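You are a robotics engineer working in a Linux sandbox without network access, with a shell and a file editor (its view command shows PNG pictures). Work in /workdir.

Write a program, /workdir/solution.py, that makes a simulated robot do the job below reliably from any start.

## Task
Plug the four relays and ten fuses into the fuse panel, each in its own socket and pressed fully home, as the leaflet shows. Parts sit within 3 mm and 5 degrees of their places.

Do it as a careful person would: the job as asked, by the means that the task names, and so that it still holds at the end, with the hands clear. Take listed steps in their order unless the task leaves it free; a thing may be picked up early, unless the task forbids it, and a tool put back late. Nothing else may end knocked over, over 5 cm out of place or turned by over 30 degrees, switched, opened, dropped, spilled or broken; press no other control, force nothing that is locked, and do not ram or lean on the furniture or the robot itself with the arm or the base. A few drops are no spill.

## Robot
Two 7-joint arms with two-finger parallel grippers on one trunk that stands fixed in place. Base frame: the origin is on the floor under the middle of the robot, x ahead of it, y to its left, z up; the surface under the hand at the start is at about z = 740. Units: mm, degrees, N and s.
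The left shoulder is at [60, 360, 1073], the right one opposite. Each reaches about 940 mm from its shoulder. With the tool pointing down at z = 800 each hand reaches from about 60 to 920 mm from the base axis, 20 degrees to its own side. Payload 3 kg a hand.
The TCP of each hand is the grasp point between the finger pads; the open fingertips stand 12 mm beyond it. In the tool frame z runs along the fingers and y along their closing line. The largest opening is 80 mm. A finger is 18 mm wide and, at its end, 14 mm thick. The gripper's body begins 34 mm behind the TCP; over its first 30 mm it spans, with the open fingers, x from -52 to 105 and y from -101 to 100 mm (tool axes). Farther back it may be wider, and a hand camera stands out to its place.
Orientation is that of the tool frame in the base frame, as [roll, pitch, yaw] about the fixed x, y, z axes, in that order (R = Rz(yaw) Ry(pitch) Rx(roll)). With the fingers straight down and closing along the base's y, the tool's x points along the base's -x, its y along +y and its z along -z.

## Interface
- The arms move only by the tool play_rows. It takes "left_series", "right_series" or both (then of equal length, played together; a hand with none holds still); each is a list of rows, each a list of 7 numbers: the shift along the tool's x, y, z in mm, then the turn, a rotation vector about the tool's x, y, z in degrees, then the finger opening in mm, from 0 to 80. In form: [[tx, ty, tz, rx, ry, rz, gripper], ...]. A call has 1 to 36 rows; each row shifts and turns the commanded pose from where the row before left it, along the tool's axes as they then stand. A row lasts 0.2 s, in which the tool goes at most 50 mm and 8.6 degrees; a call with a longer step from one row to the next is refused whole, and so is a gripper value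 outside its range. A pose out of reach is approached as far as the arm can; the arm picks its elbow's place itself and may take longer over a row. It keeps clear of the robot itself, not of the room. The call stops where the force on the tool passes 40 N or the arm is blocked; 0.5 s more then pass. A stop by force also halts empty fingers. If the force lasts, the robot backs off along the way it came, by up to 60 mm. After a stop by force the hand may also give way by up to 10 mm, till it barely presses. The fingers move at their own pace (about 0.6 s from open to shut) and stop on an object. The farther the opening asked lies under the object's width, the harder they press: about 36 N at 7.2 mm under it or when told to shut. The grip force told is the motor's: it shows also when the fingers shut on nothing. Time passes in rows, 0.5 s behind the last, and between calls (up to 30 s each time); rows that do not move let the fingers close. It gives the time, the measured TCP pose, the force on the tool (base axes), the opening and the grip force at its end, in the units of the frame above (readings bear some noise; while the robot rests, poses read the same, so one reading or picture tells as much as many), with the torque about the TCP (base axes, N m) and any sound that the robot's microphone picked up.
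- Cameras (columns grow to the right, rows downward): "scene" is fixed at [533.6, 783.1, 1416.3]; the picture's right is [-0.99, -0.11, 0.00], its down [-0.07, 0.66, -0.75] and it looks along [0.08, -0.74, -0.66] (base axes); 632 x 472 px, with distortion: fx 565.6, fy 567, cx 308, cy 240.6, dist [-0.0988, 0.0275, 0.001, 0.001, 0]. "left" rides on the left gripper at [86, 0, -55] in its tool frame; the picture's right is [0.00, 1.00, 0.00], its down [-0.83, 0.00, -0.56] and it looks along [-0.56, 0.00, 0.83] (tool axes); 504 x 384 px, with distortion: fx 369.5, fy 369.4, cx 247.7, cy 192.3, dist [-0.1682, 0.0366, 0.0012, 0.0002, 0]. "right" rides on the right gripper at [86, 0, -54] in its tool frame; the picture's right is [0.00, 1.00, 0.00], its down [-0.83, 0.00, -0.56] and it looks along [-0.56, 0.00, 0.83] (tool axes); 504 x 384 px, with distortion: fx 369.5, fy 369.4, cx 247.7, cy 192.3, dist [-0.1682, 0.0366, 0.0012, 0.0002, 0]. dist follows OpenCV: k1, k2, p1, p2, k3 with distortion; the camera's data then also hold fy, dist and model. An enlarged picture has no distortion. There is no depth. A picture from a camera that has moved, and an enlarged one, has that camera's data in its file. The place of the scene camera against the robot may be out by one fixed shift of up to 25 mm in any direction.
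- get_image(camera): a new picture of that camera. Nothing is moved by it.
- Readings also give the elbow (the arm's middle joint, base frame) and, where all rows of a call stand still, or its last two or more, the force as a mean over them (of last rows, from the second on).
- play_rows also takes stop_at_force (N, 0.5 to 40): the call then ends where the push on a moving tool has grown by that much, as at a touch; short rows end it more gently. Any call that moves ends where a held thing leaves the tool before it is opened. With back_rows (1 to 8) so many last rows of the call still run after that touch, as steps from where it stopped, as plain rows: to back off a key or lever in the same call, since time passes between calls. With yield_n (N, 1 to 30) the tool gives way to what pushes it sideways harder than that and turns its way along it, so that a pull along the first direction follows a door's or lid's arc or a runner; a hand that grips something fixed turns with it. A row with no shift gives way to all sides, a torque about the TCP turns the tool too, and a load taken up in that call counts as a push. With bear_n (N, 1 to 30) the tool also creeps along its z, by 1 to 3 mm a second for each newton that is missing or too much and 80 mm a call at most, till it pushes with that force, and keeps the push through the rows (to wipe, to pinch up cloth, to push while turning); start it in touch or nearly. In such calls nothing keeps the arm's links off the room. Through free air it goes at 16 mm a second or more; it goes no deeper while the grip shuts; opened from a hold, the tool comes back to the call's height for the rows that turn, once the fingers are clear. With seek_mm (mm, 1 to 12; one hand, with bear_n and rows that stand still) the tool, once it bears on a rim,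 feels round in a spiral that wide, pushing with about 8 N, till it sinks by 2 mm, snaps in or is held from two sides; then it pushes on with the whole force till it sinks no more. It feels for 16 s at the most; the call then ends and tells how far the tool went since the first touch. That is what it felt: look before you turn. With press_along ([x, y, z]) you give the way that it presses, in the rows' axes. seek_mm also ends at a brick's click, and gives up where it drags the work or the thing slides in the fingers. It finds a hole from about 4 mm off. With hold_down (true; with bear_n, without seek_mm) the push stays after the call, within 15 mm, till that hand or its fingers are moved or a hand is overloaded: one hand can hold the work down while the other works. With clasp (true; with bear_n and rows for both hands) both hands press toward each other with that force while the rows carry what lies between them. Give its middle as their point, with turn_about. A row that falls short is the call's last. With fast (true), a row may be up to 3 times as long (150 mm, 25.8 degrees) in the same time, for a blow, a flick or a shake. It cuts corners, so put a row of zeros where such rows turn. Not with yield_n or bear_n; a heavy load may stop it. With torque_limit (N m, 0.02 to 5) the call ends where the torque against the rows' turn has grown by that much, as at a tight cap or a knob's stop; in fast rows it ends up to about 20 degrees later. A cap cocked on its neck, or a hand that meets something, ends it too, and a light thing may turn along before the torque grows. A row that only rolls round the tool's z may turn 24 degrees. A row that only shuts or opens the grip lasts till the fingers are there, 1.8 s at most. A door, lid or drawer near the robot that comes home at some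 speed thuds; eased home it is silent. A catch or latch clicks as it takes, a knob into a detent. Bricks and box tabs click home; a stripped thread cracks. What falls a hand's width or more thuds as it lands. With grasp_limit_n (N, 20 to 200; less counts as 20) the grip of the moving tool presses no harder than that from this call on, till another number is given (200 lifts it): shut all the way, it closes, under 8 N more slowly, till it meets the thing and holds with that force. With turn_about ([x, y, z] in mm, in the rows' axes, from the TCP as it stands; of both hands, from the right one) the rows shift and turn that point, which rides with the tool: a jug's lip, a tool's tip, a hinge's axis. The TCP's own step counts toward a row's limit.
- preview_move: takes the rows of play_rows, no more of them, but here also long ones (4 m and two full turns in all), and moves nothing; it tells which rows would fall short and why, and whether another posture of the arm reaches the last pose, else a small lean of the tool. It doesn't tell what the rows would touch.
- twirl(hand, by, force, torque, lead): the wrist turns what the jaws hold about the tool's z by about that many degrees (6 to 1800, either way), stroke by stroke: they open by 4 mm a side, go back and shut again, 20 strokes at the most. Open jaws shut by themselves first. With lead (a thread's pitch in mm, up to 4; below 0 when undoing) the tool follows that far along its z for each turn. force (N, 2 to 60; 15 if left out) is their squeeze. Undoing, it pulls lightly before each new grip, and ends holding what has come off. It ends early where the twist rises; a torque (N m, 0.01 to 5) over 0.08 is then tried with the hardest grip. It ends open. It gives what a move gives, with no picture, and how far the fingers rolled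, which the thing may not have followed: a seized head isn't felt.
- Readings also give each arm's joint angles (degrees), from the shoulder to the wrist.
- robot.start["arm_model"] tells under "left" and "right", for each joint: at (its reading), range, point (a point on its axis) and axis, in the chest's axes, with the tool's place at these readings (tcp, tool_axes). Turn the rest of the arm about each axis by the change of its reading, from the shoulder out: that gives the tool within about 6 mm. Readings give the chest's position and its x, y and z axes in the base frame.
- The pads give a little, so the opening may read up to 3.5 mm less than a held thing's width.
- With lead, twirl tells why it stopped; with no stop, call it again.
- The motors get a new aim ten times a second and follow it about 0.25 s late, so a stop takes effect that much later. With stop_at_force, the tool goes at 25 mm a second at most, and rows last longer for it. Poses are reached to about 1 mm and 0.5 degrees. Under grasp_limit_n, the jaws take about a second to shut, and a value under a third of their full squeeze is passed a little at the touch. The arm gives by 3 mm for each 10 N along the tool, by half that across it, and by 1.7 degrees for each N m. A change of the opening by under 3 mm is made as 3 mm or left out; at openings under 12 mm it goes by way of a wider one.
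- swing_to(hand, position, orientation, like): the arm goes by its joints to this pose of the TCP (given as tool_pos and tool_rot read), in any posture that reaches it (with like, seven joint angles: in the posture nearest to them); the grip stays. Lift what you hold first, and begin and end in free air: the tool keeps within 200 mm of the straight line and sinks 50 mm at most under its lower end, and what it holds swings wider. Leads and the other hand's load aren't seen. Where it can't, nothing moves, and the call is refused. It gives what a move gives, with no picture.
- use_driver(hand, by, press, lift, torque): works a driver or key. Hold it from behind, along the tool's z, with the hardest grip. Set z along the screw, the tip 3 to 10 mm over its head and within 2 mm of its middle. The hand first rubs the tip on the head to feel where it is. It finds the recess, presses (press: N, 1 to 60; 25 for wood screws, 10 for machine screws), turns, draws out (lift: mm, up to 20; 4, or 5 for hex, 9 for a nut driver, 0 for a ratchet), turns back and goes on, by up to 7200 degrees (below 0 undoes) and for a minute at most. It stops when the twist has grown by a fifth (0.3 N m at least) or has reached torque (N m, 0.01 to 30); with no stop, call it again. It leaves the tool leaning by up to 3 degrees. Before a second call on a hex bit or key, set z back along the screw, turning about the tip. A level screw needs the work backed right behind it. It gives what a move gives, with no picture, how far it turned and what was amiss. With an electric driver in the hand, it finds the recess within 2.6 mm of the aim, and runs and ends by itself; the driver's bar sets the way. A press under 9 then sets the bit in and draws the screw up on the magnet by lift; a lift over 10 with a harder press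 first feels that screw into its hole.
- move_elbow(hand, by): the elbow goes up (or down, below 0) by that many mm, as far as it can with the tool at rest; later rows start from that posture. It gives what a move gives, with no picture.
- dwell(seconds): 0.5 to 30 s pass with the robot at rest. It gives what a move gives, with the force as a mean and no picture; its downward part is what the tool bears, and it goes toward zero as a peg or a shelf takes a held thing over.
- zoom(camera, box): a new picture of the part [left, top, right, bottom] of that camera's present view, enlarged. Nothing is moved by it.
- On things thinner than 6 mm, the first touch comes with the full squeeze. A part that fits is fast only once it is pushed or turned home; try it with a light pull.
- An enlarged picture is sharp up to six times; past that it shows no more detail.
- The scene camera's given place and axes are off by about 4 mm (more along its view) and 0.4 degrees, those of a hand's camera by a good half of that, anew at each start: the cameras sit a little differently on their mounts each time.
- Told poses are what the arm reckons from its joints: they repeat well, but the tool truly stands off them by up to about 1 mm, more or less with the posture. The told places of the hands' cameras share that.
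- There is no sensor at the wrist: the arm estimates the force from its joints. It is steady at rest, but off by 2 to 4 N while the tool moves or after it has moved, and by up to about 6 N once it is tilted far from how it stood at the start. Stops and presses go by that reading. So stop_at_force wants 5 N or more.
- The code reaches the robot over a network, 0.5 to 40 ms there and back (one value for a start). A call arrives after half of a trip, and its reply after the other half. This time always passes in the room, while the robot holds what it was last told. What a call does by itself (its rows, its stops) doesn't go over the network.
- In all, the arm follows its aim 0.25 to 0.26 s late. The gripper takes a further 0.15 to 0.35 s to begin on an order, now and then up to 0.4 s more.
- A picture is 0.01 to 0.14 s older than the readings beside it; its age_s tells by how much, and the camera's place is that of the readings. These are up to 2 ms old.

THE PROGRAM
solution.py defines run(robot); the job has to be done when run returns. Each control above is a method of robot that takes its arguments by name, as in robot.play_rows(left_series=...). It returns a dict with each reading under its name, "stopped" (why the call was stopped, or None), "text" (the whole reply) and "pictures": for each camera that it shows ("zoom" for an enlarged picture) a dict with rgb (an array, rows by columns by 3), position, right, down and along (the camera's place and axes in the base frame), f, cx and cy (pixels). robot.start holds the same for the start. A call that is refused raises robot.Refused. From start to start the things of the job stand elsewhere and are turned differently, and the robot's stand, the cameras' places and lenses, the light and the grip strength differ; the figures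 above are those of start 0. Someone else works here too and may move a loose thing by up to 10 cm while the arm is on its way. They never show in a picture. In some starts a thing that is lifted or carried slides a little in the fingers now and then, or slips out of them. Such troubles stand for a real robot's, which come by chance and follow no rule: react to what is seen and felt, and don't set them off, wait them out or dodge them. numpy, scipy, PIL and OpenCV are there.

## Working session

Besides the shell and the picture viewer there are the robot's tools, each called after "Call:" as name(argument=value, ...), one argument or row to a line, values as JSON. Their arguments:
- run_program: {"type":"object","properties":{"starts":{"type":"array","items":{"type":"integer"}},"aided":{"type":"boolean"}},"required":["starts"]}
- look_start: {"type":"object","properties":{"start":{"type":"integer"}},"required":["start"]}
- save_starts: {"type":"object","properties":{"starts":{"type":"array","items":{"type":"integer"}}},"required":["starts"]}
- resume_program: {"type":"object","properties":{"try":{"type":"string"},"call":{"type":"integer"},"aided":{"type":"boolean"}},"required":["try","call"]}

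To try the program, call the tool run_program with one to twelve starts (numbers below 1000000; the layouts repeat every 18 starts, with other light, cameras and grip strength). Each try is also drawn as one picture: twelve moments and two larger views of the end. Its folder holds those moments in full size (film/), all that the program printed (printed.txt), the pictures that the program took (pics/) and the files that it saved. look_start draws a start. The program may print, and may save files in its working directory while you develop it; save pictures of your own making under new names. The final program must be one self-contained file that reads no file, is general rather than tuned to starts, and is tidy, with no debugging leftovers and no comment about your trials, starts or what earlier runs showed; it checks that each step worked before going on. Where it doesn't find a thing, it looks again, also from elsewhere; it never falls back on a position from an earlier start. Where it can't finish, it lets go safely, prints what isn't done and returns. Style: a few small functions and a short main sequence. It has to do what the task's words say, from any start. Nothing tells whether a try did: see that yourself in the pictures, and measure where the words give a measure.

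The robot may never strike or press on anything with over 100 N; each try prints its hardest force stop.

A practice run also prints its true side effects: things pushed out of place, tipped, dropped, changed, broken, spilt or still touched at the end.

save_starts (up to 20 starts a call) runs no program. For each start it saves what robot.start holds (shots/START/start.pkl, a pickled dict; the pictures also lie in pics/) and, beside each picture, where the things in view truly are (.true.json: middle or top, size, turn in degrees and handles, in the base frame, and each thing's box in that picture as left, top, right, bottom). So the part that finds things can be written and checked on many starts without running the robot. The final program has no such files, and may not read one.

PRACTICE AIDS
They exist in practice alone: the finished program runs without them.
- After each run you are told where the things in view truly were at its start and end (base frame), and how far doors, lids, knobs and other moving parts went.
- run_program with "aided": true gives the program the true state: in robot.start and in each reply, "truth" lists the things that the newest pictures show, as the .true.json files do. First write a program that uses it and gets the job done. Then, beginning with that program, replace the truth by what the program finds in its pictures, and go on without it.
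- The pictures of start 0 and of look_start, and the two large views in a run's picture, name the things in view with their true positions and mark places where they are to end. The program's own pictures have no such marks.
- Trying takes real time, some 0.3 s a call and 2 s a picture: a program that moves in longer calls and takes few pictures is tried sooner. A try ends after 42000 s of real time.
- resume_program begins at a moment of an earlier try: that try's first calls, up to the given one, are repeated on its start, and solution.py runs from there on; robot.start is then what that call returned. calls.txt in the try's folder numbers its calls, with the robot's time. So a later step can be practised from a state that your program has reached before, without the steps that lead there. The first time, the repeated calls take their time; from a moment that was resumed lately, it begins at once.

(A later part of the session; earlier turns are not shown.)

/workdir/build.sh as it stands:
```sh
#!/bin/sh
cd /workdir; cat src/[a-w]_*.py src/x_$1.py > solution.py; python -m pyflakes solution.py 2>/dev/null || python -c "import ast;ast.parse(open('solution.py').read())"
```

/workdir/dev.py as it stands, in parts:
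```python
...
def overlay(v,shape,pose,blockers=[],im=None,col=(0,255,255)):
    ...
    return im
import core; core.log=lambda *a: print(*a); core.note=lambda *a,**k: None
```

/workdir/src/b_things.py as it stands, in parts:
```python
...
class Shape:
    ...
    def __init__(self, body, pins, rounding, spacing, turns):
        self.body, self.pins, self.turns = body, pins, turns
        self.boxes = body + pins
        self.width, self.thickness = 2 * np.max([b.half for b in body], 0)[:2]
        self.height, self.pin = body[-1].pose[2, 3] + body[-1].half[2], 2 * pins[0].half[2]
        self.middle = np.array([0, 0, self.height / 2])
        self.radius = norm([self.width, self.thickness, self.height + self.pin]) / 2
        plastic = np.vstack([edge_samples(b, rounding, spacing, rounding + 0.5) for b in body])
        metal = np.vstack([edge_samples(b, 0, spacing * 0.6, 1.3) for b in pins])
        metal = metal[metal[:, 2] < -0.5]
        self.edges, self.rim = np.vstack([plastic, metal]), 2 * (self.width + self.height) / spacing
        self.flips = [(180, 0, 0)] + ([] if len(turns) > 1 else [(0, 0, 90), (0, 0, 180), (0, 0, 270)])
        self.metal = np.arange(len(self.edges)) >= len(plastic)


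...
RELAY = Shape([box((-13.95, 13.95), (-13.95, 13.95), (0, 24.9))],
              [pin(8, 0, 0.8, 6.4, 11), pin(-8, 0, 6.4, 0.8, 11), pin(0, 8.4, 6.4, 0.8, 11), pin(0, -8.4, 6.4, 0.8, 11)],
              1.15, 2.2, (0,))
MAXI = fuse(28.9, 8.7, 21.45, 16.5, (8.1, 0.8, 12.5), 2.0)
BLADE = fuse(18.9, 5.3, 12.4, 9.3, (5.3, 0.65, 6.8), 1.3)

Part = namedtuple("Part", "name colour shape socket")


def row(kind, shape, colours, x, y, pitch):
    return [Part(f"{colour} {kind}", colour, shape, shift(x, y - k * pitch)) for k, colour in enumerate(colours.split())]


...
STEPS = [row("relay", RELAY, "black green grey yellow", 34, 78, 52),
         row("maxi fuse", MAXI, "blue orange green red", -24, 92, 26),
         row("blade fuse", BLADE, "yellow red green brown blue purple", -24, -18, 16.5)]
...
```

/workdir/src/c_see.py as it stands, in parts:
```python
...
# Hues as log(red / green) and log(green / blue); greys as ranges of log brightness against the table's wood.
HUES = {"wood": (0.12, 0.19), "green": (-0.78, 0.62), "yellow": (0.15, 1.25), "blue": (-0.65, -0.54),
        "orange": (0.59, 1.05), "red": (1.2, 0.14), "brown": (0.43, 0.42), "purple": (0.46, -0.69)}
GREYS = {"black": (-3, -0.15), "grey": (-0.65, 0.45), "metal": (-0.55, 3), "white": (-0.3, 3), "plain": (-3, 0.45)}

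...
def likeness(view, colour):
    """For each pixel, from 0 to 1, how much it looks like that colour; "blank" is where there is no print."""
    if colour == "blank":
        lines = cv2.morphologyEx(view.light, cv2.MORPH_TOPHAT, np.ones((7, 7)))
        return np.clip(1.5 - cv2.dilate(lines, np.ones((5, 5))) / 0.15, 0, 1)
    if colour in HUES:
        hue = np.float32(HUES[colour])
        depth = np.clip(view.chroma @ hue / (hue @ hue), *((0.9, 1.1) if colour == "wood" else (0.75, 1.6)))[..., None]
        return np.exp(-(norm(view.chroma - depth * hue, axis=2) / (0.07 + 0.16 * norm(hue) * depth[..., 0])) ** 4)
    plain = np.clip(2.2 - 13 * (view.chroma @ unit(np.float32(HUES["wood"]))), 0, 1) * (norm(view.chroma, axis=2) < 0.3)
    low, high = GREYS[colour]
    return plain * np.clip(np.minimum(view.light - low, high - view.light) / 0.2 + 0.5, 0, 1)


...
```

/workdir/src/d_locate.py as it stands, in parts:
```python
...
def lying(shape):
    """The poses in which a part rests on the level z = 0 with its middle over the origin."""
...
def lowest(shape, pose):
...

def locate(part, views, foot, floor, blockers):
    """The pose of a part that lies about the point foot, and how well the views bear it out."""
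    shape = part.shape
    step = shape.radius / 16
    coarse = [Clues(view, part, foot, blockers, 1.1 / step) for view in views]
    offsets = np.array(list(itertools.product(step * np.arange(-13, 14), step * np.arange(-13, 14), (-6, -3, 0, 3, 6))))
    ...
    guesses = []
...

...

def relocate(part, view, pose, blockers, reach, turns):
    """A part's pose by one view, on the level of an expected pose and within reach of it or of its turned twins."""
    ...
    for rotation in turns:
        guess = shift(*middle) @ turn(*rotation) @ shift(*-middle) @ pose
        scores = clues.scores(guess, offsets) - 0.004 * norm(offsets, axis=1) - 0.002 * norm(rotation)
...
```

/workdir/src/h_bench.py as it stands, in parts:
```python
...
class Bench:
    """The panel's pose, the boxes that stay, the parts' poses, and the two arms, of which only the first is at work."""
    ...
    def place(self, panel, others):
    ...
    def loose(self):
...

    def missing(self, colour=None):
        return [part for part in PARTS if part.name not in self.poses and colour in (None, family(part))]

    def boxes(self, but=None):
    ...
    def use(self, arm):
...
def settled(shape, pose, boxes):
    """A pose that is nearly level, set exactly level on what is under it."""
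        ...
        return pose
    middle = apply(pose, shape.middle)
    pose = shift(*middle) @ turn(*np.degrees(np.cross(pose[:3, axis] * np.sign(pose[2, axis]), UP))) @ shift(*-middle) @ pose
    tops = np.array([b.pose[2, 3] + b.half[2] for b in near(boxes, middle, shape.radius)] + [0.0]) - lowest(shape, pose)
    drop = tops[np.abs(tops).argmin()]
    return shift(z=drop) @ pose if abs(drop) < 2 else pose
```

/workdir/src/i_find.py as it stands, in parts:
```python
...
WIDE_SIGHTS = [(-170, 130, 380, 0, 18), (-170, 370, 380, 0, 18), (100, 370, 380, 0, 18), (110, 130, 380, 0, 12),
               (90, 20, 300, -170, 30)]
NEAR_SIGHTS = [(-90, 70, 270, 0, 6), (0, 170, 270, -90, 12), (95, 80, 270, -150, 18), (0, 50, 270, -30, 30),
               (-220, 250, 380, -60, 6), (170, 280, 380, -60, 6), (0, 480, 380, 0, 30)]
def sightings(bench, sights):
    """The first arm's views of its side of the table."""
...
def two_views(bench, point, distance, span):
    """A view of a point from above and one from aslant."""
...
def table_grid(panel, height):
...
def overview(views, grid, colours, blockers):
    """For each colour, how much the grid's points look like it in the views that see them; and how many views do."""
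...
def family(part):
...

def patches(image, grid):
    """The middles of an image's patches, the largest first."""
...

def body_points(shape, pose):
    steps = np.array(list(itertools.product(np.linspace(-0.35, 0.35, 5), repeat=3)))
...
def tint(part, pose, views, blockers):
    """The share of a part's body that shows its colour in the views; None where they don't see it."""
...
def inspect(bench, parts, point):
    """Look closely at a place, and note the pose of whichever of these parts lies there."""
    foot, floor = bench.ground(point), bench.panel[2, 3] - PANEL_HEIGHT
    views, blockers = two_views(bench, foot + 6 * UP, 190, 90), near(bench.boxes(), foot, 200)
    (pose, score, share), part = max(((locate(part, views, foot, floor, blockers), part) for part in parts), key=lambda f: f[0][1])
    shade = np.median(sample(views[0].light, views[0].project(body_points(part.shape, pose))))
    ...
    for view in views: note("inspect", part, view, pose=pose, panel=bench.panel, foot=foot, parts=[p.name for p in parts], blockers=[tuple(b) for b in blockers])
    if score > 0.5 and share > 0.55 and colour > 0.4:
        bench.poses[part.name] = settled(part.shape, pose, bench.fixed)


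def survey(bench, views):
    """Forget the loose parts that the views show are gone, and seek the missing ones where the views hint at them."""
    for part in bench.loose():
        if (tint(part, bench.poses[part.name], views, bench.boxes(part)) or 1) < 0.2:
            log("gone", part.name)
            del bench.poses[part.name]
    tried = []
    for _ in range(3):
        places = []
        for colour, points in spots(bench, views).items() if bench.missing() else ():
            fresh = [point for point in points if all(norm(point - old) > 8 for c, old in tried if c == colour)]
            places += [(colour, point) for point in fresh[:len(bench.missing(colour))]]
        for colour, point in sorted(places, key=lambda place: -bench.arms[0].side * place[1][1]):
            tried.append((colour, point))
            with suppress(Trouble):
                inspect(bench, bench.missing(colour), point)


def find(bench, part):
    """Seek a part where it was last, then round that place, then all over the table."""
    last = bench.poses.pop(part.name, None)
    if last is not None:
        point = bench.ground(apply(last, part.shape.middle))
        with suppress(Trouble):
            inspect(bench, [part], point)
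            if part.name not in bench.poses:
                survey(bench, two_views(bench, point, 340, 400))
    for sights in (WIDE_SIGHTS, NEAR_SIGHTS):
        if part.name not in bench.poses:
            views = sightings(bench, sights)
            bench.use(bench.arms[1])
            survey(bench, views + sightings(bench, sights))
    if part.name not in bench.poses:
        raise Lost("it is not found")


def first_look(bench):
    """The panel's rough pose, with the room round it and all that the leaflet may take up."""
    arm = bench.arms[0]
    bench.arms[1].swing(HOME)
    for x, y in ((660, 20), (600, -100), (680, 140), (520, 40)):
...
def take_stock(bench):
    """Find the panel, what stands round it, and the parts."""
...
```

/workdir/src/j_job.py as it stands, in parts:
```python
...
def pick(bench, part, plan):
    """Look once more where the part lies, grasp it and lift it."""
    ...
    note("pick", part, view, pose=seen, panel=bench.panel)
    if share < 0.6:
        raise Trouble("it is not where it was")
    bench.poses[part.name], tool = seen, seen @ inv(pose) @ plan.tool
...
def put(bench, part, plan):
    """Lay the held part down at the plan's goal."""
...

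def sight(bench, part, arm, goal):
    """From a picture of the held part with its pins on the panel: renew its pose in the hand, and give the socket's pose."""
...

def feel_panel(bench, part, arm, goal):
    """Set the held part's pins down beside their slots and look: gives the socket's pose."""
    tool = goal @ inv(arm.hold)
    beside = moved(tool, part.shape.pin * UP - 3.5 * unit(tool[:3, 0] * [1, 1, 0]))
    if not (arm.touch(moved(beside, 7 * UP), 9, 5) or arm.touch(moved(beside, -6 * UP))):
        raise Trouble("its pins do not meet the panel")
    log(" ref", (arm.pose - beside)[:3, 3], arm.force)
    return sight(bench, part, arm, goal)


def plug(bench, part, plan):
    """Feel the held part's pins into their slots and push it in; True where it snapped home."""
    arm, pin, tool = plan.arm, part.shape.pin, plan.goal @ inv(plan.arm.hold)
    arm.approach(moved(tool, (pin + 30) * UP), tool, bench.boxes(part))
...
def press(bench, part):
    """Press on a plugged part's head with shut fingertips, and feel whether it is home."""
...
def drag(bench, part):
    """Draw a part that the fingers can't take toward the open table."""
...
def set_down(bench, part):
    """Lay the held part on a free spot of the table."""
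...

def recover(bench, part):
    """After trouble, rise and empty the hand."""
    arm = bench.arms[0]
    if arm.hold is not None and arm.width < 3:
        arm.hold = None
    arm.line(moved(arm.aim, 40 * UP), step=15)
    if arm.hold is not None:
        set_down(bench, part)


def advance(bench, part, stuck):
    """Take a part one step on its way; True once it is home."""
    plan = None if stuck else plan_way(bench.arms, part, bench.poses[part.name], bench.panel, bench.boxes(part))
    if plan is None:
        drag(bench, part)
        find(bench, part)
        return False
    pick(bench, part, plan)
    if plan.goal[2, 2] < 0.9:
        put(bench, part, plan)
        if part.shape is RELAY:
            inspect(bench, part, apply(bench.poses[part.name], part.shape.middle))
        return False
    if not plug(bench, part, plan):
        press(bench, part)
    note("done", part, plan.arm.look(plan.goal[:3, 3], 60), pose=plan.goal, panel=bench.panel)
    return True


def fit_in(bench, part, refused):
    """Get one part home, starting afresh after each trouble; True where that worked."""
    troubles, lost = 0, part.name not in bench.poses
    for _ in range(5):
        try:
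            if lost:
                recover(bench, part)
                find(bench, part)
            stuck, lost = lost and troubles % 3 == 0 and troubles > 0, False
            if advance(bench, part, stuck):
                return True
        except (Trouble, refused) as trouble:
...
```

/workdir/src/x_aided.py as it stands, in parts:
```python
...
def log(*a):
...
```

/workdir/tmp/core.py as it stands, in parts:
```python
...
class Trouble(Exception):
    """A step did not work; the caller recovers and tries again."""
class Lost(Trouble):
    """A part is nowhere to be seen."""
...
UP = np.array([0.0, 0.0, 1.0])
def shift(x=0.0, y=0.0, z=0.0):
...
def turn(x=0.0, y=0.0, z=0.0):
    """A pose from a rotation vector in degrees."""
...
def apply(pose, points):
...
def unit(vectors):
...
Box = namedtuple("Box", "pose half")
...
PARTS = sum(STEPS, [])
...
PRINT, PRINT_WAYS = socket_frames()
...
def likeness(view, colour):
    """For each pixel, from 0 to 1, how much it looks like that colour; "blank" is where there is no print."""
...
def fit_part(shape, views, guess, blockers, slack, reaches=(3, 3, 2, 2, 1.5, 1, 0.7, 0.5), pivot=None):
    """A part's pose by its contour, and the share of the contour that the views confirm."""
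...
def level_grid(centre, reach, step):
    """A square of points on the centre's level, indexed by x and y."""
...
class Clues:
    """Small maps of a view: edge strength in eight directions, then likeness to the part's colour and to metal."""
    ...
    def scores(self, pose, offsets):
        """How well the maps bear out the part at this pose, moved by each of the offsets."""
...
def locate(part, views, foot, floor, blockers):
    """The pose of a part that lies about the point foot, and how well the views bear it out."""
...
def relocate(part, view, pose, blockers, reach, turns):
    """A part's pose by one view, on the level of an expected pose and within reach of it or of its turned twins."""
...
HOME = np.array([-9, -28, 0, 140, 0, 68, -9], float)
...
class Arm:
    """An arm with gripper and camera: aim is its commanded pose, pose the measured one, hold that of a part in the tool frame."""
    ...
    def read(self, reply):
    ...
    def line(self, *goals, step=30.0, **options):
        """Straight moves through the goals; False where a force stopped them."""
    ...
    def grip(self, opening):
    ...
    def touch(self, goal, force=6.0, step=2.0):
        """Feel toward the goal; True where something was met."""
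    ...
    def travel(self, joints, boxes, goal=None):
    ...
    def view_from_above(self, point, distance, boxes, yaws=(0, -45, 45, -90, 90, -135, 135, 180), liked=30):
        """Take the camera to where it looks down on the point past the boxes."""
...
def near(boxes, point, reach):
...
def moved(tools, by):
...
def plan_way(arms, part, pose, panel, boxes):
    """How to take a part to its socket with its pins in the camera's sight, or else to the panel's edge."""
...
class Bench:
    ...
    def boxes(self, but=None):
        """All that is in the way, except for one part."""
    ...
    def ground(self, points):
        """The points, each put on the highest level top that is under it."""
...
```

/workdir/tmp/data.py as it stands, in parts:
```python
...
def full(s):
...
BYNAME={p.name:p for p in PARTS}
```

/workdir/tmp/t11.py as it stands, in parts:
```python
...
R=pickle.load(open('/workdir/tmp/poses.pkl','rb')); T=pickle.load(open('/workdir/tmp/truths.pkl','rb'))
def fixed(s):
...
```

View /workdir/tmp/v.png

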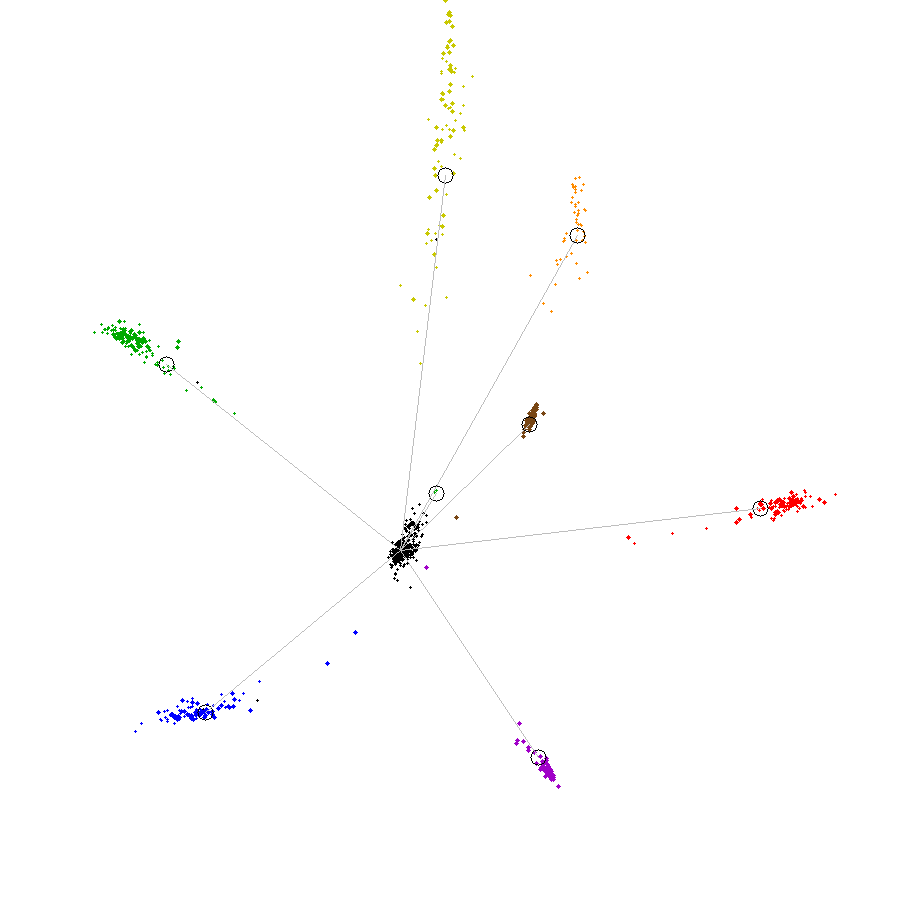

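```bash
cd /workdir && export OMP_NUM_THREADS=1 OPENBLAS_NUM_THREADS=1 && python - <<'E'
s=open('src/c_see.py').read()
s=s.replace('''"blue": (-0.65, -0.54),''','''"blue": (-0.62, -0.56),''')
s=s.replace('''GREYS = {''','''DEPTHS = {"wood": (0.9, 1.1), "brown": (0.75, 1.3), "orange": (0.75, 1.6)}
GREYS = {''')
s=s.replace('''*((0.9, 1.1) if colour == "wood" else (0.75, 1.6)))''','''*DEPTHS.get(colour, (0.45, 1.6)))''')
open('src/c_see.py','w').write(s)
s=open('src/i_find.py').read()
a=s.index('def patches('); b=s.index('def body_points')
s=s[:a]+'''def patches(image, grid, least):
    """The middles of an image's patches of at least so many cells, the largest first."""
    strong = cv2.morphologyEx(np.uint8(image > 0.3), cv2.MORPH_OPEN, np.ones((2, 2)))
    count, labels = cv2.connectedComponents(cv2.dilate(strong, np.ones((2, 2))))
    weights = sorted((image * strong * (labels == k) for k in range(1, count)), key=np.sum, reverse=True)
    log("patches", [int(w.sum()) for w in weights[:5]]) if least > 3 else 0
    return [np.tensordot(w, grid, 2) / w.sum() for w in weights if w.sum() > least]


def spots(bench, views):
    """For each colour, the places that show it where nothing known lies. Black and grey show on wood, or by hiding print."""
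    colours, table = sorted({part.colour for part in PARTS} & set(HUES)), table_grid(bench.panel, 3.5)
    grid, known = bench.ground(table) + 7 * UP, [Box(b.pose, b.half + 3) for b in bench.boxes()]
    blockers = bench.fixed + known[len(bench.fixed):]
    images = dict(zip(colours, overview(views, grid, colours, blockers)[0]))
    bright = np.max([image for colour, image in images.items() if colour != "brown"], 0)
    apart = cv2.dilate(bright, np.ones((5, 5))) < 0.4
    found = {colour: patches(image * (apart if colour == "brown" else image == bright), grid, 3) for colour, image in images.items()}
    found["plain"] = patches(overview(views, table, ["plain"], known)[0][0] * apart, table, 12)
    marks = apply(bench.panel, PRINT + UP)
    covered = marks[overview(views, marks[None], ["blank"], blockers)[0][0, 0] > 0.3]
    crowds = norm(covered[:, None] - covered, axis=2) < 25
    if crowds.any() and crowds.sum(1).max() > 7:
        found["plain"].append(covered[crowds[crowds.sum(1).argmax()]].mean(0))
    return found


'''+s[b:]
open('src/i_find.py','w').write(s)
E
sed -i 's/core.log=lambda \*a: print(\*a)/core.log=lambda *a: print(*a,flush=True)/' dev.py; time python tmp/t24.py | cut -c1-330 | sed 's/\[.*\] t [0-9] [0-9]//'
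```

```text
patches [266, 137, 23, 13, 8]
patches [307, 187, 9, 6, 6]
0  7 2 9 1 9 6 5 7 6 3 3 6 4 4 {'brown': 1}
1  16 5 7 8 7 7 3 7 2 5 4 6 2 3 {'brown': 1, 'plain': 2}
patches [254, 223, 7, 6, 6]
2  9 7 7 4 8 6 5 5 3 5 4 5 4 4 {}
patches [225, 165, 8, 7, 6]
3  11 4 7 4 8 6 6 5 3 3 3 4 4 4 {}
patches [263, 150, 14, 13, 10]
4  10 3 6 9 3 8 7 8 7 2 4 7 3 2 {'brown': 3, 'plain': 2}
patches [324, 241, 10, 8, 8]
5  10 6 15 5 5 5 6 7 3 4 5 3 4 7 {'plain': 1}
patches [307, 200, 23, 8, 8]
6  5 10 11 11 6 6 [MISS green maxi fuse] 5 3 4 5 5 5 4 {'plain': 1}
patches [294, 196, 7, 6, 6]
7  3 4 10 6 4 7 5 7 6 2 4 4 3 4 {'plain': 1}
patches [263, 218, 8, 8, 5]
8  9 2 5 11 7 8 8 4 2 4 6 3 4 5 {'brown': 1}
patches [315, 206, 8, 7, 6]
9  5 9 3 2 6 4 5 8 3 3 2 3 5 5 {'brown': 2, 'plain': 1}
patches [258, 43, 6, 6, 5]
10  7 6 5 2 5 6 5 6 3 4 3 4 7 4 {}
patches [354, 191, 8, 8, 6]
11  6 3 16 2 7 8 7 7 6 1 3 3 6 0 {}
patches [296, 192, 7, 7, 6]
12  7 6 7 12 7 9 4 6 3 5 4 2 3 4 {}
patches [265, 213, 7, 6, 6]
13  5 9 6 8 5 6 4 7 4 3 3 4 4 2 {}
patches [231, 227, 6, 5, 5]
14  2 10 5 6 5 6 7 8 5 3 4 5 4 3 {'brown': 2}
patches [249, 190, 9, 7, 7]
15  9 9 5 13 5 6 6 6 4 2 3 3 4 4 {}
patches [228, 221, 14, 8, 8]
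16  8 10 5 4 5 8 5 6 4 5 6 3 3 2 {'plain': 1}
patches [264, 226, 8, 7, 6]
17  11 3 3 8 5 4 5 9 3 4 6 2 3 6 {}
real	2m1.913s
user	3m55.009s
sys	0m2.066s
```

```bash
cd /workdir && python - <<'E'
s=open('src/i_find.py').read()
s=s.replace('''    log("patches", [int(w.sum()) for w in weights[:5]]) if least > 3 else 0\n''','')
a=s.index('def survey('); b=s.index('def first_look')
s=s[:a]+'''def survey(bench, views):
    """Forget the loose parts that the views show are gone, and look closely where they show a part that is not known."""
    sought = bench.missing()
    for part in bench.loose():
        colour = tint(part, bench.poses[part.name], views, bench.boxes(part))
        if colour is None or colour < 0.2:
            sought.append(part)
        if colour is not None and colour < 0.2:
            log("gone", part.name)
            del bench.poses[part.name]
    tried = []
    for _ in range(3):
        places = []
        for colour, points in spots(bench, views).items() if sought else ():
            fresh = [point for point in points if all(norm(point - old) > 8 for c, old in tried if c == colour)]
            places += [(colour, point) for point in fresh[:sum(family(part) == colour for part in sought)]]
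        for colour, point in sorted(places, key=lambda place: -bench.arms[0].side * place[1][1]):
            tried.append((colour, point))
            with suppress(Trouble):
                sought.remove(inspect(bench, [part for part in sought if family(part) == colour], point))


def find(bench, part):
    """Seek a part where it was last, then round that place, then all over the table."""
    last = bench.poses.pop(part.name, None)
    if last is not None:
        point = bench.ground(apply(last, part.shape.middle))
        with suppress(Trouble):
            return inspect(bench, [part], point)
        with suppress(Trouble):
            survey(bench, two_views(bench, point, 340, 400))
    for sights in (WIDE_SIGHTS, NEAR_SIGHTS):
        if part.name not in bench.poses:
            views = sightings(bench, sights)
            bench.use(bench.arms[1])
            survey(bench, views + sightings(bench, sights))
    if part.name not in bench.poses:
        raise Lost("it is not found")


'''+s[b:]
s=s.replace('''    if score > 0.5 and share > 0.55 and colour > 0.4:
        bench.poses[part.name] = settled(part.shape, pose, bench.fixed)
''','''    if score < 0.5 or share < 0.55 or colour < 0.4:
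        raise Trouble("it is not there")
    bench.poses[part.name] = settled(part.shape, pose, bench.fixed)
    return part
''').replace("and note the pose of whichever of these parts lies there.","and give whichever of these parts lies there, with its pose noted.")
open('src/i_find.py','w').write(s)

s=open('src/b_things.py').read()
s=s.replace('''Part = namedtuple("Part", "name colour shape socket")
''','''class Part:
    def __init__(self, colour, kind, shape, socket):
        self.name, self.colour, self.shape, self.socket = f"{colour} {kind}", colour, shape, socket
''').replace('''[Part(f"{colour} {kind}", colour, shape, shift''','''[Part(colour, kind, shape, shift''').replace("(5.3, 0.65, 6.8), 1.3)\n\nclass","(5.3, 0.65, 6.8), 1.3)\n\n\nclass")
open('src/b_things.py','w').write(s)

s=open('src/h_bench.py').read()
s=s.replace('''    def missing(self, colour=None):
        return [part for part in PARTS if part.name not in self.poses and colour in (None, family(part))]
''','''    def missing(self):
        return [part for part in PARTS if part.name not in self.poses]
''')
open('src/h_bench.py','w').write(s)

s=open('src/j_job.py').read()
s=s.replace("    if share < 0.6:\n        raise Trouble(\"it is not where it was\")","    if share < 0.55:\n        raise Trouble(\"it is not where it was\")")
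a=s.index('def feel_panel('); b=s.index('def plug(')
s=s[:a]+'''def feel_panel(bench, part, arm, goal):
    """Set the held part's pins down beside their slots and look: gives the socket's pose."""
    tool = goal @ inv(arm.hold)
    for aside in (-3.5, 4):
        beside = moved(tool, part.shape.pin * UP + aside * unit(tool[:3, 0] * [1, 1, 0]))
        if arm.touch(moved(beside, 7 * UP), 9, 5) or arm.touch(moved(beside, -5 * UP)):
            log(" ref", (arm.pose - beside)[:3, 3], arm.force)
            return sight(bench, part, arm, goal)
        arm.line(moved(beside, 7 * UP))
    raise Trouble("its pins do not meet the panel")


'''+s[b:]
s=s.replace('''def sight(bench, part, arm, goal):''','''def check_roll(bench, part):
    """Look down on a relay that was just laid down, to be sure which way round its pins are."""
    arm, pose, boxes = bench.arms[0], bench.poses[part.name], bench.boxes(part)
    pins = apply(pose, -5 * UP)
    arm.view_from_above(pins, 170, boxes)
    view = arm.look(apply(pose, 7 * UP), 75)
    rolls = [relocate(part, view, pose @ turn(z=roll), near(boxes, pins, 150), 4, np.outer((-4, 0, 4), UP)) for roll in (0, 90, 180, 270)]
    log(" roll", np.array([score for _, score in rolls]))
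    bench.poses[part.name] = max(rolls, key=lambda found: found[1])[0]
    note("roll", part, view, pose=bench.poses[part.name], panel=bench.panel)


def sight(bench, part, arm, goal):''')
a=s.index('def recover(')
s=s[:a]+'''def recover(bench, part):
    """After trouble, rise and empty the hand."""
    arm = bench.arms[0]
    if arm.hold is not None:
        arm.grip(0)
        bench.poses[part.name] = arm.pose @ arm.hold
        log(" recover", arm.width, bench.poses[part.name][:3, 3])
        arm.hold = arm.hold if arm.width > 1.5 else None
    arm.line(moved(arm.aim, 40 * UP), step=15)
    if arm.hold is not None:
        set_down(bench, part)


def advance(bench, part, stuck):
    """Take a part one step on its way: into the open, to the panel's edge, or home."""
    plan = None if stuck else plan_way(bench.arms, part, bench.poses[part.name], bench.panel, bench.boxes(part))
    if plan is None:
        drag(bench, part)
        find(bench, part)
    elif plan.goal[2, 2] < 0.9:
        pick(bench, part, plan)
        put(bench, part, plan)
        if part.shape is RELAY:
            check_roll(bench, part)
    else:
        pick(bench, part, plan)
        if not plug(bench, part, plan):
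            press(bench, part)
        bench.home.add(part.name)
        note("done", part, plan.arm.look(plan.goal[:3, 3], 60), pose=plan.goal, panel=bench.panel)


def fit_in(bench, part, refused):
    """Get one part home. After each trouble it is sought afresh; if trouble lasts, its surroundings too, or it is drawn elsewhere."""
    troubles, lost = 0, part.name not in bench.poses
    for _ in range(12):
        if part.name in bench.home:
            return
        try:
            if lost:
                find(bench, part)
            if lost and troubles % 3 == 2:
                survey(bench, two_views(bench, bench.poses[part.name][:3, 3], 340, 400))
            stuck, lost = lost and troubles % 3 == 0 and troubles > 0, False
            advance(bench, part, stuck)
        except Lost:
            return
        except (Trouble, refused) as trouble:
            log("TROUBLE", part.name, trouble)
            troubles, lost = troubles + 1, True
            for _ in range(3):
                with suppress(Trouble, refused):
                    recover(bench, part)
                    break
'''
open('src/j_job.py','w').write(s)
E
cat > src/x_full.py <<'E'

import pickle, time, traceback
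NOTES=[]; CLOCK=[0]; LOG=open('log.txt','w')
def log(*a):
    print(int(CLOCK[0]),*[np.round(x,2) if isinstance(x,(float,np.ndarray,np.floating)) else x for x in a],file=LOG,flush=True)
def keep(v):
    d=dict(v.__dict__); [d.pop(k) for k in ('tone','chroma','light')]; d['fingers']=[tuple(b) for b in d['fingers']]; return d
_look=Arm.look
def look(self,*a):
    v=_look(self,*a); v.cast=self.cast; return v
Arm.look=look
_read=Arm.read
def read(self,r):
    CLOCK[0]=r['time']; _read(self,r)
    if self.stopped and 'touch' not in self.stopped and 'grown' not in self.stopped: log('    stop:',self.stopped[:90],self.force)
Arm.read=read
def note(what,part,view,**k):
    NOTES.append((what,part.name,keep(view),k)); 
    if what!='survey': log('    note',len(NOTES)-1)
def run(robot):
    np.set_printoptions(precision=2,suppress=True,linewidth=200)
    bench=Bench(robot)
    try:
        take_stock(bench)
        log('STOCK',[p.name for p in bench.missing()])
        for step in STEPS:
            for part in step:
                fit_in(bench,part,robot.Refused)
                log('RESULT',part.name,part.name in bench.home)
                pickle.dump(NOTES,open('notes.pkl','wb'))
        bench.arms[0].travel(HOME,bench.boxes())
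    except Exception as e:
        log('CRASH',traceback.format_exc()); print('CRASH',repr(e))
    pickle.dump(NOTES,open('notes.pkl','wb'))
    print('undone',[p.name for p in PARTS if p.name not in bench.home])
E
./build.sh full; grep -h "stop:" runs/021*/printed.txt | head -3; grep -ho "stopped[^\"]\{0,100\}" runs/021*/calls.txt | sort | uniq -c | sort -rn | head; head -5 runs/021*11/calls.txt | cut -c1-200; du -sh runs; df -h /workdir | tail -1
```

```text
1 2.3 s swing_to
2 4.5 s swing_to
3 4.5 s zoom
4 7.1 s swing_to
5 8.4 s play_rows
2.1G	runs
/dev/vda        252G  3.9G   78G   5% /
```

```bash
cd /workdir && export OMP_NUM_THREADS=1 OPENBLAS_NUM_THREADS=1 && cat > tmp/t27.py <<'E'
import sys; sys.path.insert(0,'/workdir/tmp')
from data import *
from t11 import T,fixed
from multiprocessing import Pool
def job(s):
    d=full(s); panel=d['panel']; out=f'{s}: '
    b=Bench.__new__(Bench); b.poses={}; b.place(panel,fixed(s)[-4:]); sp=spots(b,d['sv']); t0=time.time()
    for n,t,vs in d['cl']:
        if n not in BYNAME: continue
        p=BYNAME[n]; c=np.array(t['centre']); foot=b.ground(min(sp[family(p)],key=lambda x:norm(x-c)))
        if norm((foot-c)[:2])>25: continue
        bl=near(b.fixed,foot,200); vs=vs[:2]
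        r={q.name:locate(q,vs,foot,panel[2,3]-50,bl) for q in PARTS if family(q)==family(p) and (q is p or q.shape is not p.shape)}
        pose,score,share=r.pop(n); o=max([x[1] for x in r.values()]+[0]); e=norm(apply(pose,(p.shape.height-p.shape.pin)/2*UP)-c); col=tint(p,pose,vs,bl)
        if score-o<.25 or score<.7 or share<.7 or e>2.5 or col<.6: out+=f'[{n} s{score:.2f} o{o:.2f} sh{share:.2f} e{e:.1f} c{col:.2f}] '
    return out+f't{time.time()-t0:.0f}'
if __name__=='__main__':
    for o in Pool(2).imap(job,[int(a) for a in sys.argv[1:]] or range(18)): print(o,flush=True)
E
time python tmp/t27.py 0 1 4 5 10 11
```

```text
0: [orange maxi fuse s1.55 o0.00 sh0.93 e1.1 c0.54] t71
1: [blue maxi fuse s1.92 o0.76 sh0.96 e3.2 c1.00] [green blade fuse s1.13 o0.21 sh0.91 e2.4 c0.56] t66
4: [green relay s0.99 o0.65 sh0.57 e11.4 c0.97] [green blade fuse s1.68 o0.21 sh0.99 e2.9 c1.00] [brown blade fuse s1.17 o0.00 sh0.97 e2.6 c0.50] t61
5: [yellow blade fuse s1.54 o0.03 sh0.93 e2.5 c1.00] t66
10: [brown blade fuse s1.33 o0.00 sh0.93 e0.8 c0.51] t66
11: t69
real	3m51.401s
user	7m16.198s
sys	0m0.864s
```

```bash
cd /workdir && export OMP_NUM_THREADS=1 OPENBLAS_NUM_THREADS=1 && cat > tmp/t28.py <<'E'
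import sys; sys.path.insert(0,'/workdir/tmp')
from data import *
from t11 import T,fixed
ims=[]
for s,name in [(4,'green relay'),(0,'orange maxi fuse'),(4,'brown blade fuse')]:
    d=full(s); panel=d['panel']
    b=Bench.__new__(Bench); b.poses={}; b.place(panel,fixed(s)[-4:]); sp=spots(b,d['sv'])
    for n,t,vs in d['cl']:
        if n!=name: continue
        p=BYNAME[n]; c=np.array(t['centre']); foot=b.ground(min(sp[family(p)],key=lambda x:norm(x-c))); bl=near(b.fixed,foot,200)
        pose,score,share=locate(p,vs[:2],foot,panel[2,3]-50,bl); print(len(vs),t,foot,score,share,pose[2])
        ims+=[overlay(v,p.shape,pose,bl) for v in vs[:2]]+[np.uint8(255*np.dstack([likeness(vs[0],family(p))]*3))]
grid(ims,3,size=(420,320))
E
python tmp/t28.py
```

```text
2 {'name': 'green relay', 'centre': [779.0, 105.0, 757.0], 'size': [28.0, 28.0, 36.0], 'yaw': 0.0, 'tilt': 79, 'foot_top_z': [738.0, 776.0]} [776.02 105.39 740.6 ] 0.9930760860443116 0.5739512 [  1.    -0.04  -0.01 756.61]
2 {'name': 'orange maxi fuse', 'centre': [802.0, -407.0, 744.0], 'size': [9.0, 29.0, 34.0], 'yaw': 120.0, 'tilt': 90, 'foot_top_z': [740.0, 749.0]} [ 805.75 -411.55  740.46] 1.554336318742436 0.92962044 [  0.     1.    -0.09 743.4 ]
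2 {'name': 'brown blade fuse', 'centre': [803.0, -112.0, 743.0], 'size': [6.0, 19.0, 19.0], 'yaw': -68.0, 'tilt': 90, 'foot_top_z': [740.0, 745.0]} [ 801.17 -105.58  740.6 ] 1.1737808465195922 0.96723163 [ -0.     1.    -0.   741.98]
```

View /workdir/tmp/v.png

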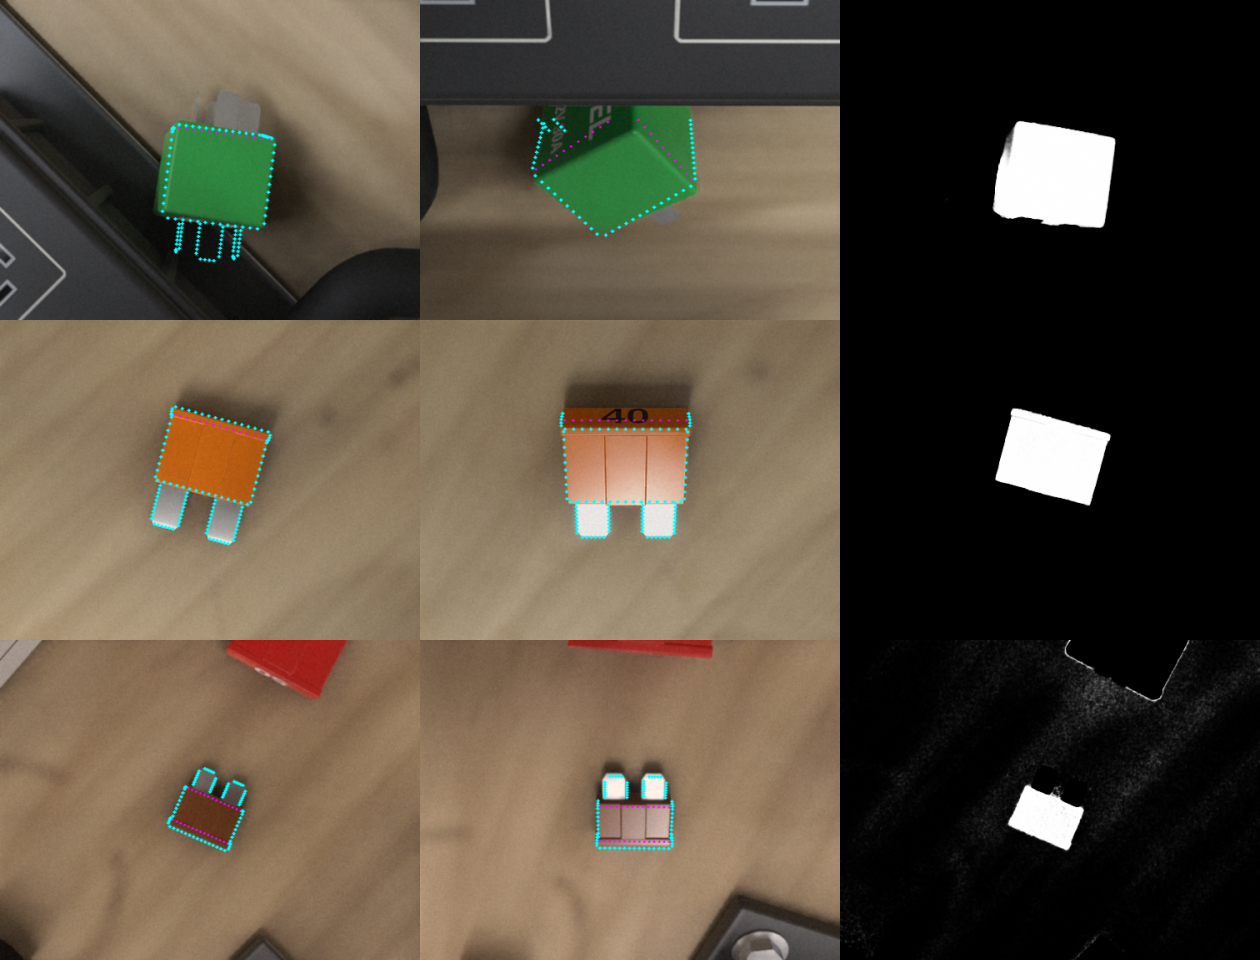

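```bash
cd /workdir && export OMP_NUM_THREADS=1 OPENBLAS_NUM_THREADS=1 && cat > tmp/t28.py <<'E'
import sys; sys.path.insert(0,'/workdir/tmp')
from data import *
from t11 import T,fixed
ims=[]
for s,name in [(4,'green relay')]:
    d=full(s); panel=d['panel']
    b=Bench.__new__(Bench); b.poses={}; b.place(panel,fixed(s)[-4:]); sp=spots(b,d['sv'])
    for n,t,vs in d['cl']:
        if n!=name: continue
        p=BYNAME[n]; c=np.array(t['centre']); foot=b.ground(min(sp[family(p)],key=lambda x:norm(x-c))); bl=near(b.fixed,foot,200)
        pose,score,share=locate(p,vs[:2],foot,panel[2,3]-50,bl); shape=p.shape
        fine = [Clues(view, p, foot, bl, 2.5) for view in vs]; play = level_grid(np.zeros(3), 1.2, 0.4).reshape(-1, 3)
        about = shift(*shape.middle); R=[]
        for flip in (0,180):
          for roll in (0,90,180,270):
            for reaches in ((3, 3, 2, 2, 1.5, 1, 0.7, 0.5),(5,4,3,3, 3, 2, 2, 1.5, 1, 0.7, 0.5)):
              for tilt in (5,15):
                q,sh=fit_part(shape,vs,pose@about@turn(x=flip)@turn(z=roll)@inv(about),bl,(3,3,1.5 if tilt==5 else 4,tilt,tilt,6),reaches)
                sc=[clues.scores(q, play).max() for clues in fine]; print(flip,roll,len(reaches),tilt,np.array(sc),round(sh,2),q[2]); R.append((np.mean(sc),q))
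        q=max(R,key=lambda r:r[0])[1]
        ims+=[overlay(v,p.shape,q,bl) for v in vs[:2]]
grid(ims,2)
E
python tmp/t28.py
```

```text
0 0 8 5 [1.21 0.79] 0.58 [  1.    -0.04  -0.01 756.74]
0 0 8 15 [1.21 0.76] 0.59 [  1.    -0.04  -0.01 756.37]
0 0 11 5 [1.21 0.77] 0.57 [  1.    -0.04  -0.01 756.42]
0 0 11 15 [1.22 0.75] 0.57 [  1.    -0.04  -0.01 756.45]
0 90 8 5 [1.15 0.71] 0.6 [ -0.04  -1.    -0.02 756.65]
0 90 8 15 [1.16 0.72] 0.6 [ -0.04  -1.    -0.02 756.57]
0 90 11 5 [1.14 0.71] 0.59 [ -0.04  -1.    -0.02 756.6 ]
0 90 11 15 [1.14 0.71] 0.59 [ -0.04  -1.    -0.02 756.59]
0 180 8 5 [1.17 0.75] 0.55 [ -1.     0.04  -0.01 756.13]
0 180 8 15 [1.09 0.73] 0.55 [ -1.     0.04  -0.02 758.37]
0 180 11 5 [0.82 0.73] 0.51 [ -1.     0.05  -0.02 758.27]
0 180 11 15 [1.07 0.73] 0.55 [ -1.     0.04  -0.02 756.41]
0 270 8 5 [1.13 0.69] 0.58 [  0.04   1.    -0.02 756.66]
0 270 8 15 [1.12 0.7 ] 0.57 [  0.04   1.    -0.02 756.73]
0 270 11 5 [1.12 0.7 ] 0.58 [  0.04   1.    -0.02 756.61]
0 270 11 15 [1.15 0.71] 0.58 [  0.04   1.    -0.02 756.51]
180 0 8 5 [1.26 0.68] 0.52 [  1.     0.04   0.02 755.89]
180 0 8 15 [1.25 0.68] 0.5 [  1.     0.04   0.02 755.82]
180 0 11 5 [1.27 0.73] 0.49 [  1.     0.04   0.02 756.53]
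180 0 11 15 [1.27 0.68] 0.51 [  1.     0.04   0.02 755.91]
180 90 8 5 [0.87 0.74] 0.46 [  0.05  -1.     0.02 756.75]
180 90 8 15 [0.91 0.75] 0.46 [  0.05  -1.     0.02 756.78]
180 90 11 5 [0.92 0.73] 0.45 [  0.05  -1.     0.02 756.78]
180 90 11 15 [0.87 0.72] 0.46 [  0.05  -1.     0.02 756.72]
180 180 8 5 [1.13 0.68] 0.44 [ -1.    -0.03  -0.02 758.81]
180 180 8 15 [1.14 0.62] 0.44 [ -1.    -0.03  -0.01 760.17]
180 180 11 5 [1.21 0.74] 0.38 [ -1.    -0.04   0.02 758.05]
180 180 11 15 [1.13 0.59] 0.45 [ -1.    -0.04  -0.   760.35]
180 270 8 5 [0.96 0.75] 0.42 [ -0.05   1.     0.03 755.8 ]
180 270 8 15 [0.94 0.74] 0.44 [ -0.04   1.     0.03 756.01]
180 270 11 5 [0.98 0.73] 0.48 [ -0.05   1.     0.03 755.45]
180 270 11 15 [0.95 0.72] 0.48 [ -0.05   1.     0.03 755.36]
```

View /workdir/tmp/v.png

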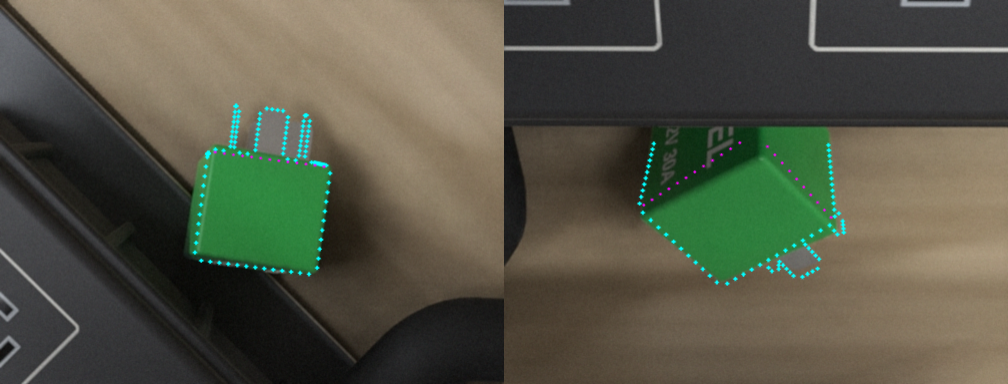

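```bash
cd /workdir && export OMP_NUM_THREADS=1 OPENBLAS_NUM_THREADS=1 && python - <<'E'
s=open('src/d_locate.py').read()
a=s.index('def locate('); b=s.index('def relocate(')
s=s[:a]+'''def turned(pose, middle, rotation):
    """A part's pose, turned about its middle by a rotation vector of the base frame."""
    point = apply(pose, middle)
    return shift(*point) @ turn(*rotation) @ shift(*-point) @ pose


def locate(part, views, foot, floor, blockers):
    """The pose of a part that lies about the point foot: its score, the share of its contour that is seen, and the pose."""
    shape, step = part.shape, part.shape.radius / 16
    coarse, fine = ([Clues(view, part, foot, blockers, fineness) for view in views] for fineness in (1.1 / step, 2.5))
    play = level_grid(np.zeros(3), 1.2, 0.4).reshape(-1, 3)

    def likeliest(poses, reach, rises):
        offsets = (level_grid(np.zeros(3), reach * step, step)[..., None, :] + np.outer(rises, UP)).reshape(-1, 3)
        scores = np.array([sum(clues.scores(pose, offsets) for clues in coarse) for pose in poses]) - 0.002 * np.abs(offsets[:, 2])
        return [shift(*offsets[scores[k].argmax()]) @ poses[k] for k in np.argsort(-scores.max(1))[:6]]

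    def refined(guess, tilt):
        pose, share = fit_part(shape, views, guess, blockers, (3, 3, 1.5, tilt, tilt, 6))
        leaning = np.abs(pose[2, :3]).max() < 0.999
        return np.mean([clues.scores(pose, play).max() for clues in fine]) - 0.06 * leaning, share, pose

    rests = [shift(*foot) @ turn(z=yaw) @ rest for rest in lying(shape) for yaw in range(0, 360, 9)]
    rests = likeliest(rests, 13, [rise for rise in (-6, -3, 0, 3, 6) if foot[2] + rise > floor - 1])
    fits = [refined(guess, tilt) for guess in rests for tilt in (0.02, 5)]
    best = max(fits, key=lambda found: found[0])[2]
    twins = [best @ shift(*shape.middle) @ turn(*flip) @ turn(z=roll) @ shift(*-shape.middle)
             for flip in ((0, 0, 0), (180, 0, 0)) for roll in (0, 90, 180, 270)[:1 if len(shape.turns) > 1 else 4]]
    leans = [turn(z=way)[:3, 0] * angle for way in range(0, 360, 45) for angle in (12, 25)]
    leaning = likeliest([turned(twin, shape.middle, lean) for twin in twins for lean in leans], 3, (-3, -1.5, 0, 1.5, 3))
    fits += [refined(guess, tilt) for guess in twins for tilt in (0.02, 5)] + [refined(guess, 5) for guess in leaning]
    return max(fits, key=lambda found: found[0])


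'''+s[b:]
s=s.replace("guess = shift(*middle) @ turn(*rotation) @ shift(*-middle) @ pose","guess = turned(pose, part.shape.middle, rotation)")
open('src/d_locate.py','w').write(s)
s=open('src/b_things.py').read()
s=s.replace('''        self.flips = [(180, 0, 0)] + ([] if len(turns) > 1 else [(0, 0, 90), (0, 0, 180), (0, 0, 270)])\n''','')
open('src/b_things.py','w').write(s)
s=open('src/i_find.py').read()
s=s.replace("(pose, score, share), part = max(","(score, share, pose), part = max(").replace("key=lambda f: f[0][1])","key=lambda f: f[0][0])").replace("colour < 0.4","colour < 0.3")
open('src/i_find.py','w').write(s)
s=open('src/h_bench.py').read()
s=s.replace('''    middle = apply(pose, shape.middle)
    pose = shift(*middle) @ turn(*np.degrees(np.cross(pose[:3, axis] * np.sign(pose[2, axis]), UP))) @ shift(*-middle) @ pose
    tops = np.array([b.pose[2, 3] + b.half[2] for b in near(boxes, middle, shape.radius)] + [0.0]) - lowest(shape, pose)
''','''    pose = turned(pose, shape.middle, np.degrees(np.cross(pose[:3, axis] * np.sign(pose[2, axis]), UP)))
    under = near(boxes, apply(pose, shape.middle), shape.radius)
    tops = np.array([b.pose[2, 3] + b.half[2] for b in under] + [0.0]) - lowest(shape, pose)
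''').replace("if abs(drop) < 2 else","if abs(drop) < 3 else")
open('src/h_bench.py','w').write(s)
E
cat > tmp/t27.py <<'E'
import sys; sys.path.insert(0,'/workdir/tmp')
from data import *
from t11 import T,fixed
from multiprocessing import Pool
def job(s):
    d=full(s); panel=d['panel']; out=f'{s}: '
    b=Bench.__new__(Bench); b.poses={}; b.place(panel,fixed(s)[-4:]); t0=time.time(); rng=np.random.default_rng(s)
    for n,t,vs in d['cl']:
        if n not in BYNAME: continue
        p=BYNAME[n]; c=np.array(t['centre']); foot=b.ground(c+rng.uniform(-1,1,3)*p.shape.radius*.3)
        bl=near(b.fixed,foot,200); vs=vs[:2]
        score,share,pose=locate(p,vs,foot,panel[2,3]-50,bl); e=norm(apply(pose,(p.shape.height-p.shape.pin)/2*UP)-c); tl=np.degrees(np.arccos(pose[2,2]))
        if score<.7 or share<.7 or e>3.3 or abs(tl-t.get('tilt',0))>5: out+=f'[{n} s{score:.2f} sh{share:.2f} e{e:.1f} tilt {tl:.0f}/{t.get("tilt")}] '
    return out+f't{time.time()-t0:.0f}'
if __name__=='__main__':
    for o in Pool(2).imap(job,[int(a) for a in sys.argv[1:]] or range(18)): print(o,flush=True)
E
time python tmp/t27.py 4 10; ./build.sh full; (python tmp/t27.py > tmp/o27.txt 2>&1 &)
```

```text
4: t42
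10: t43
real	0m44.551s
user	1m25.451s
sys	0m0.571s
```

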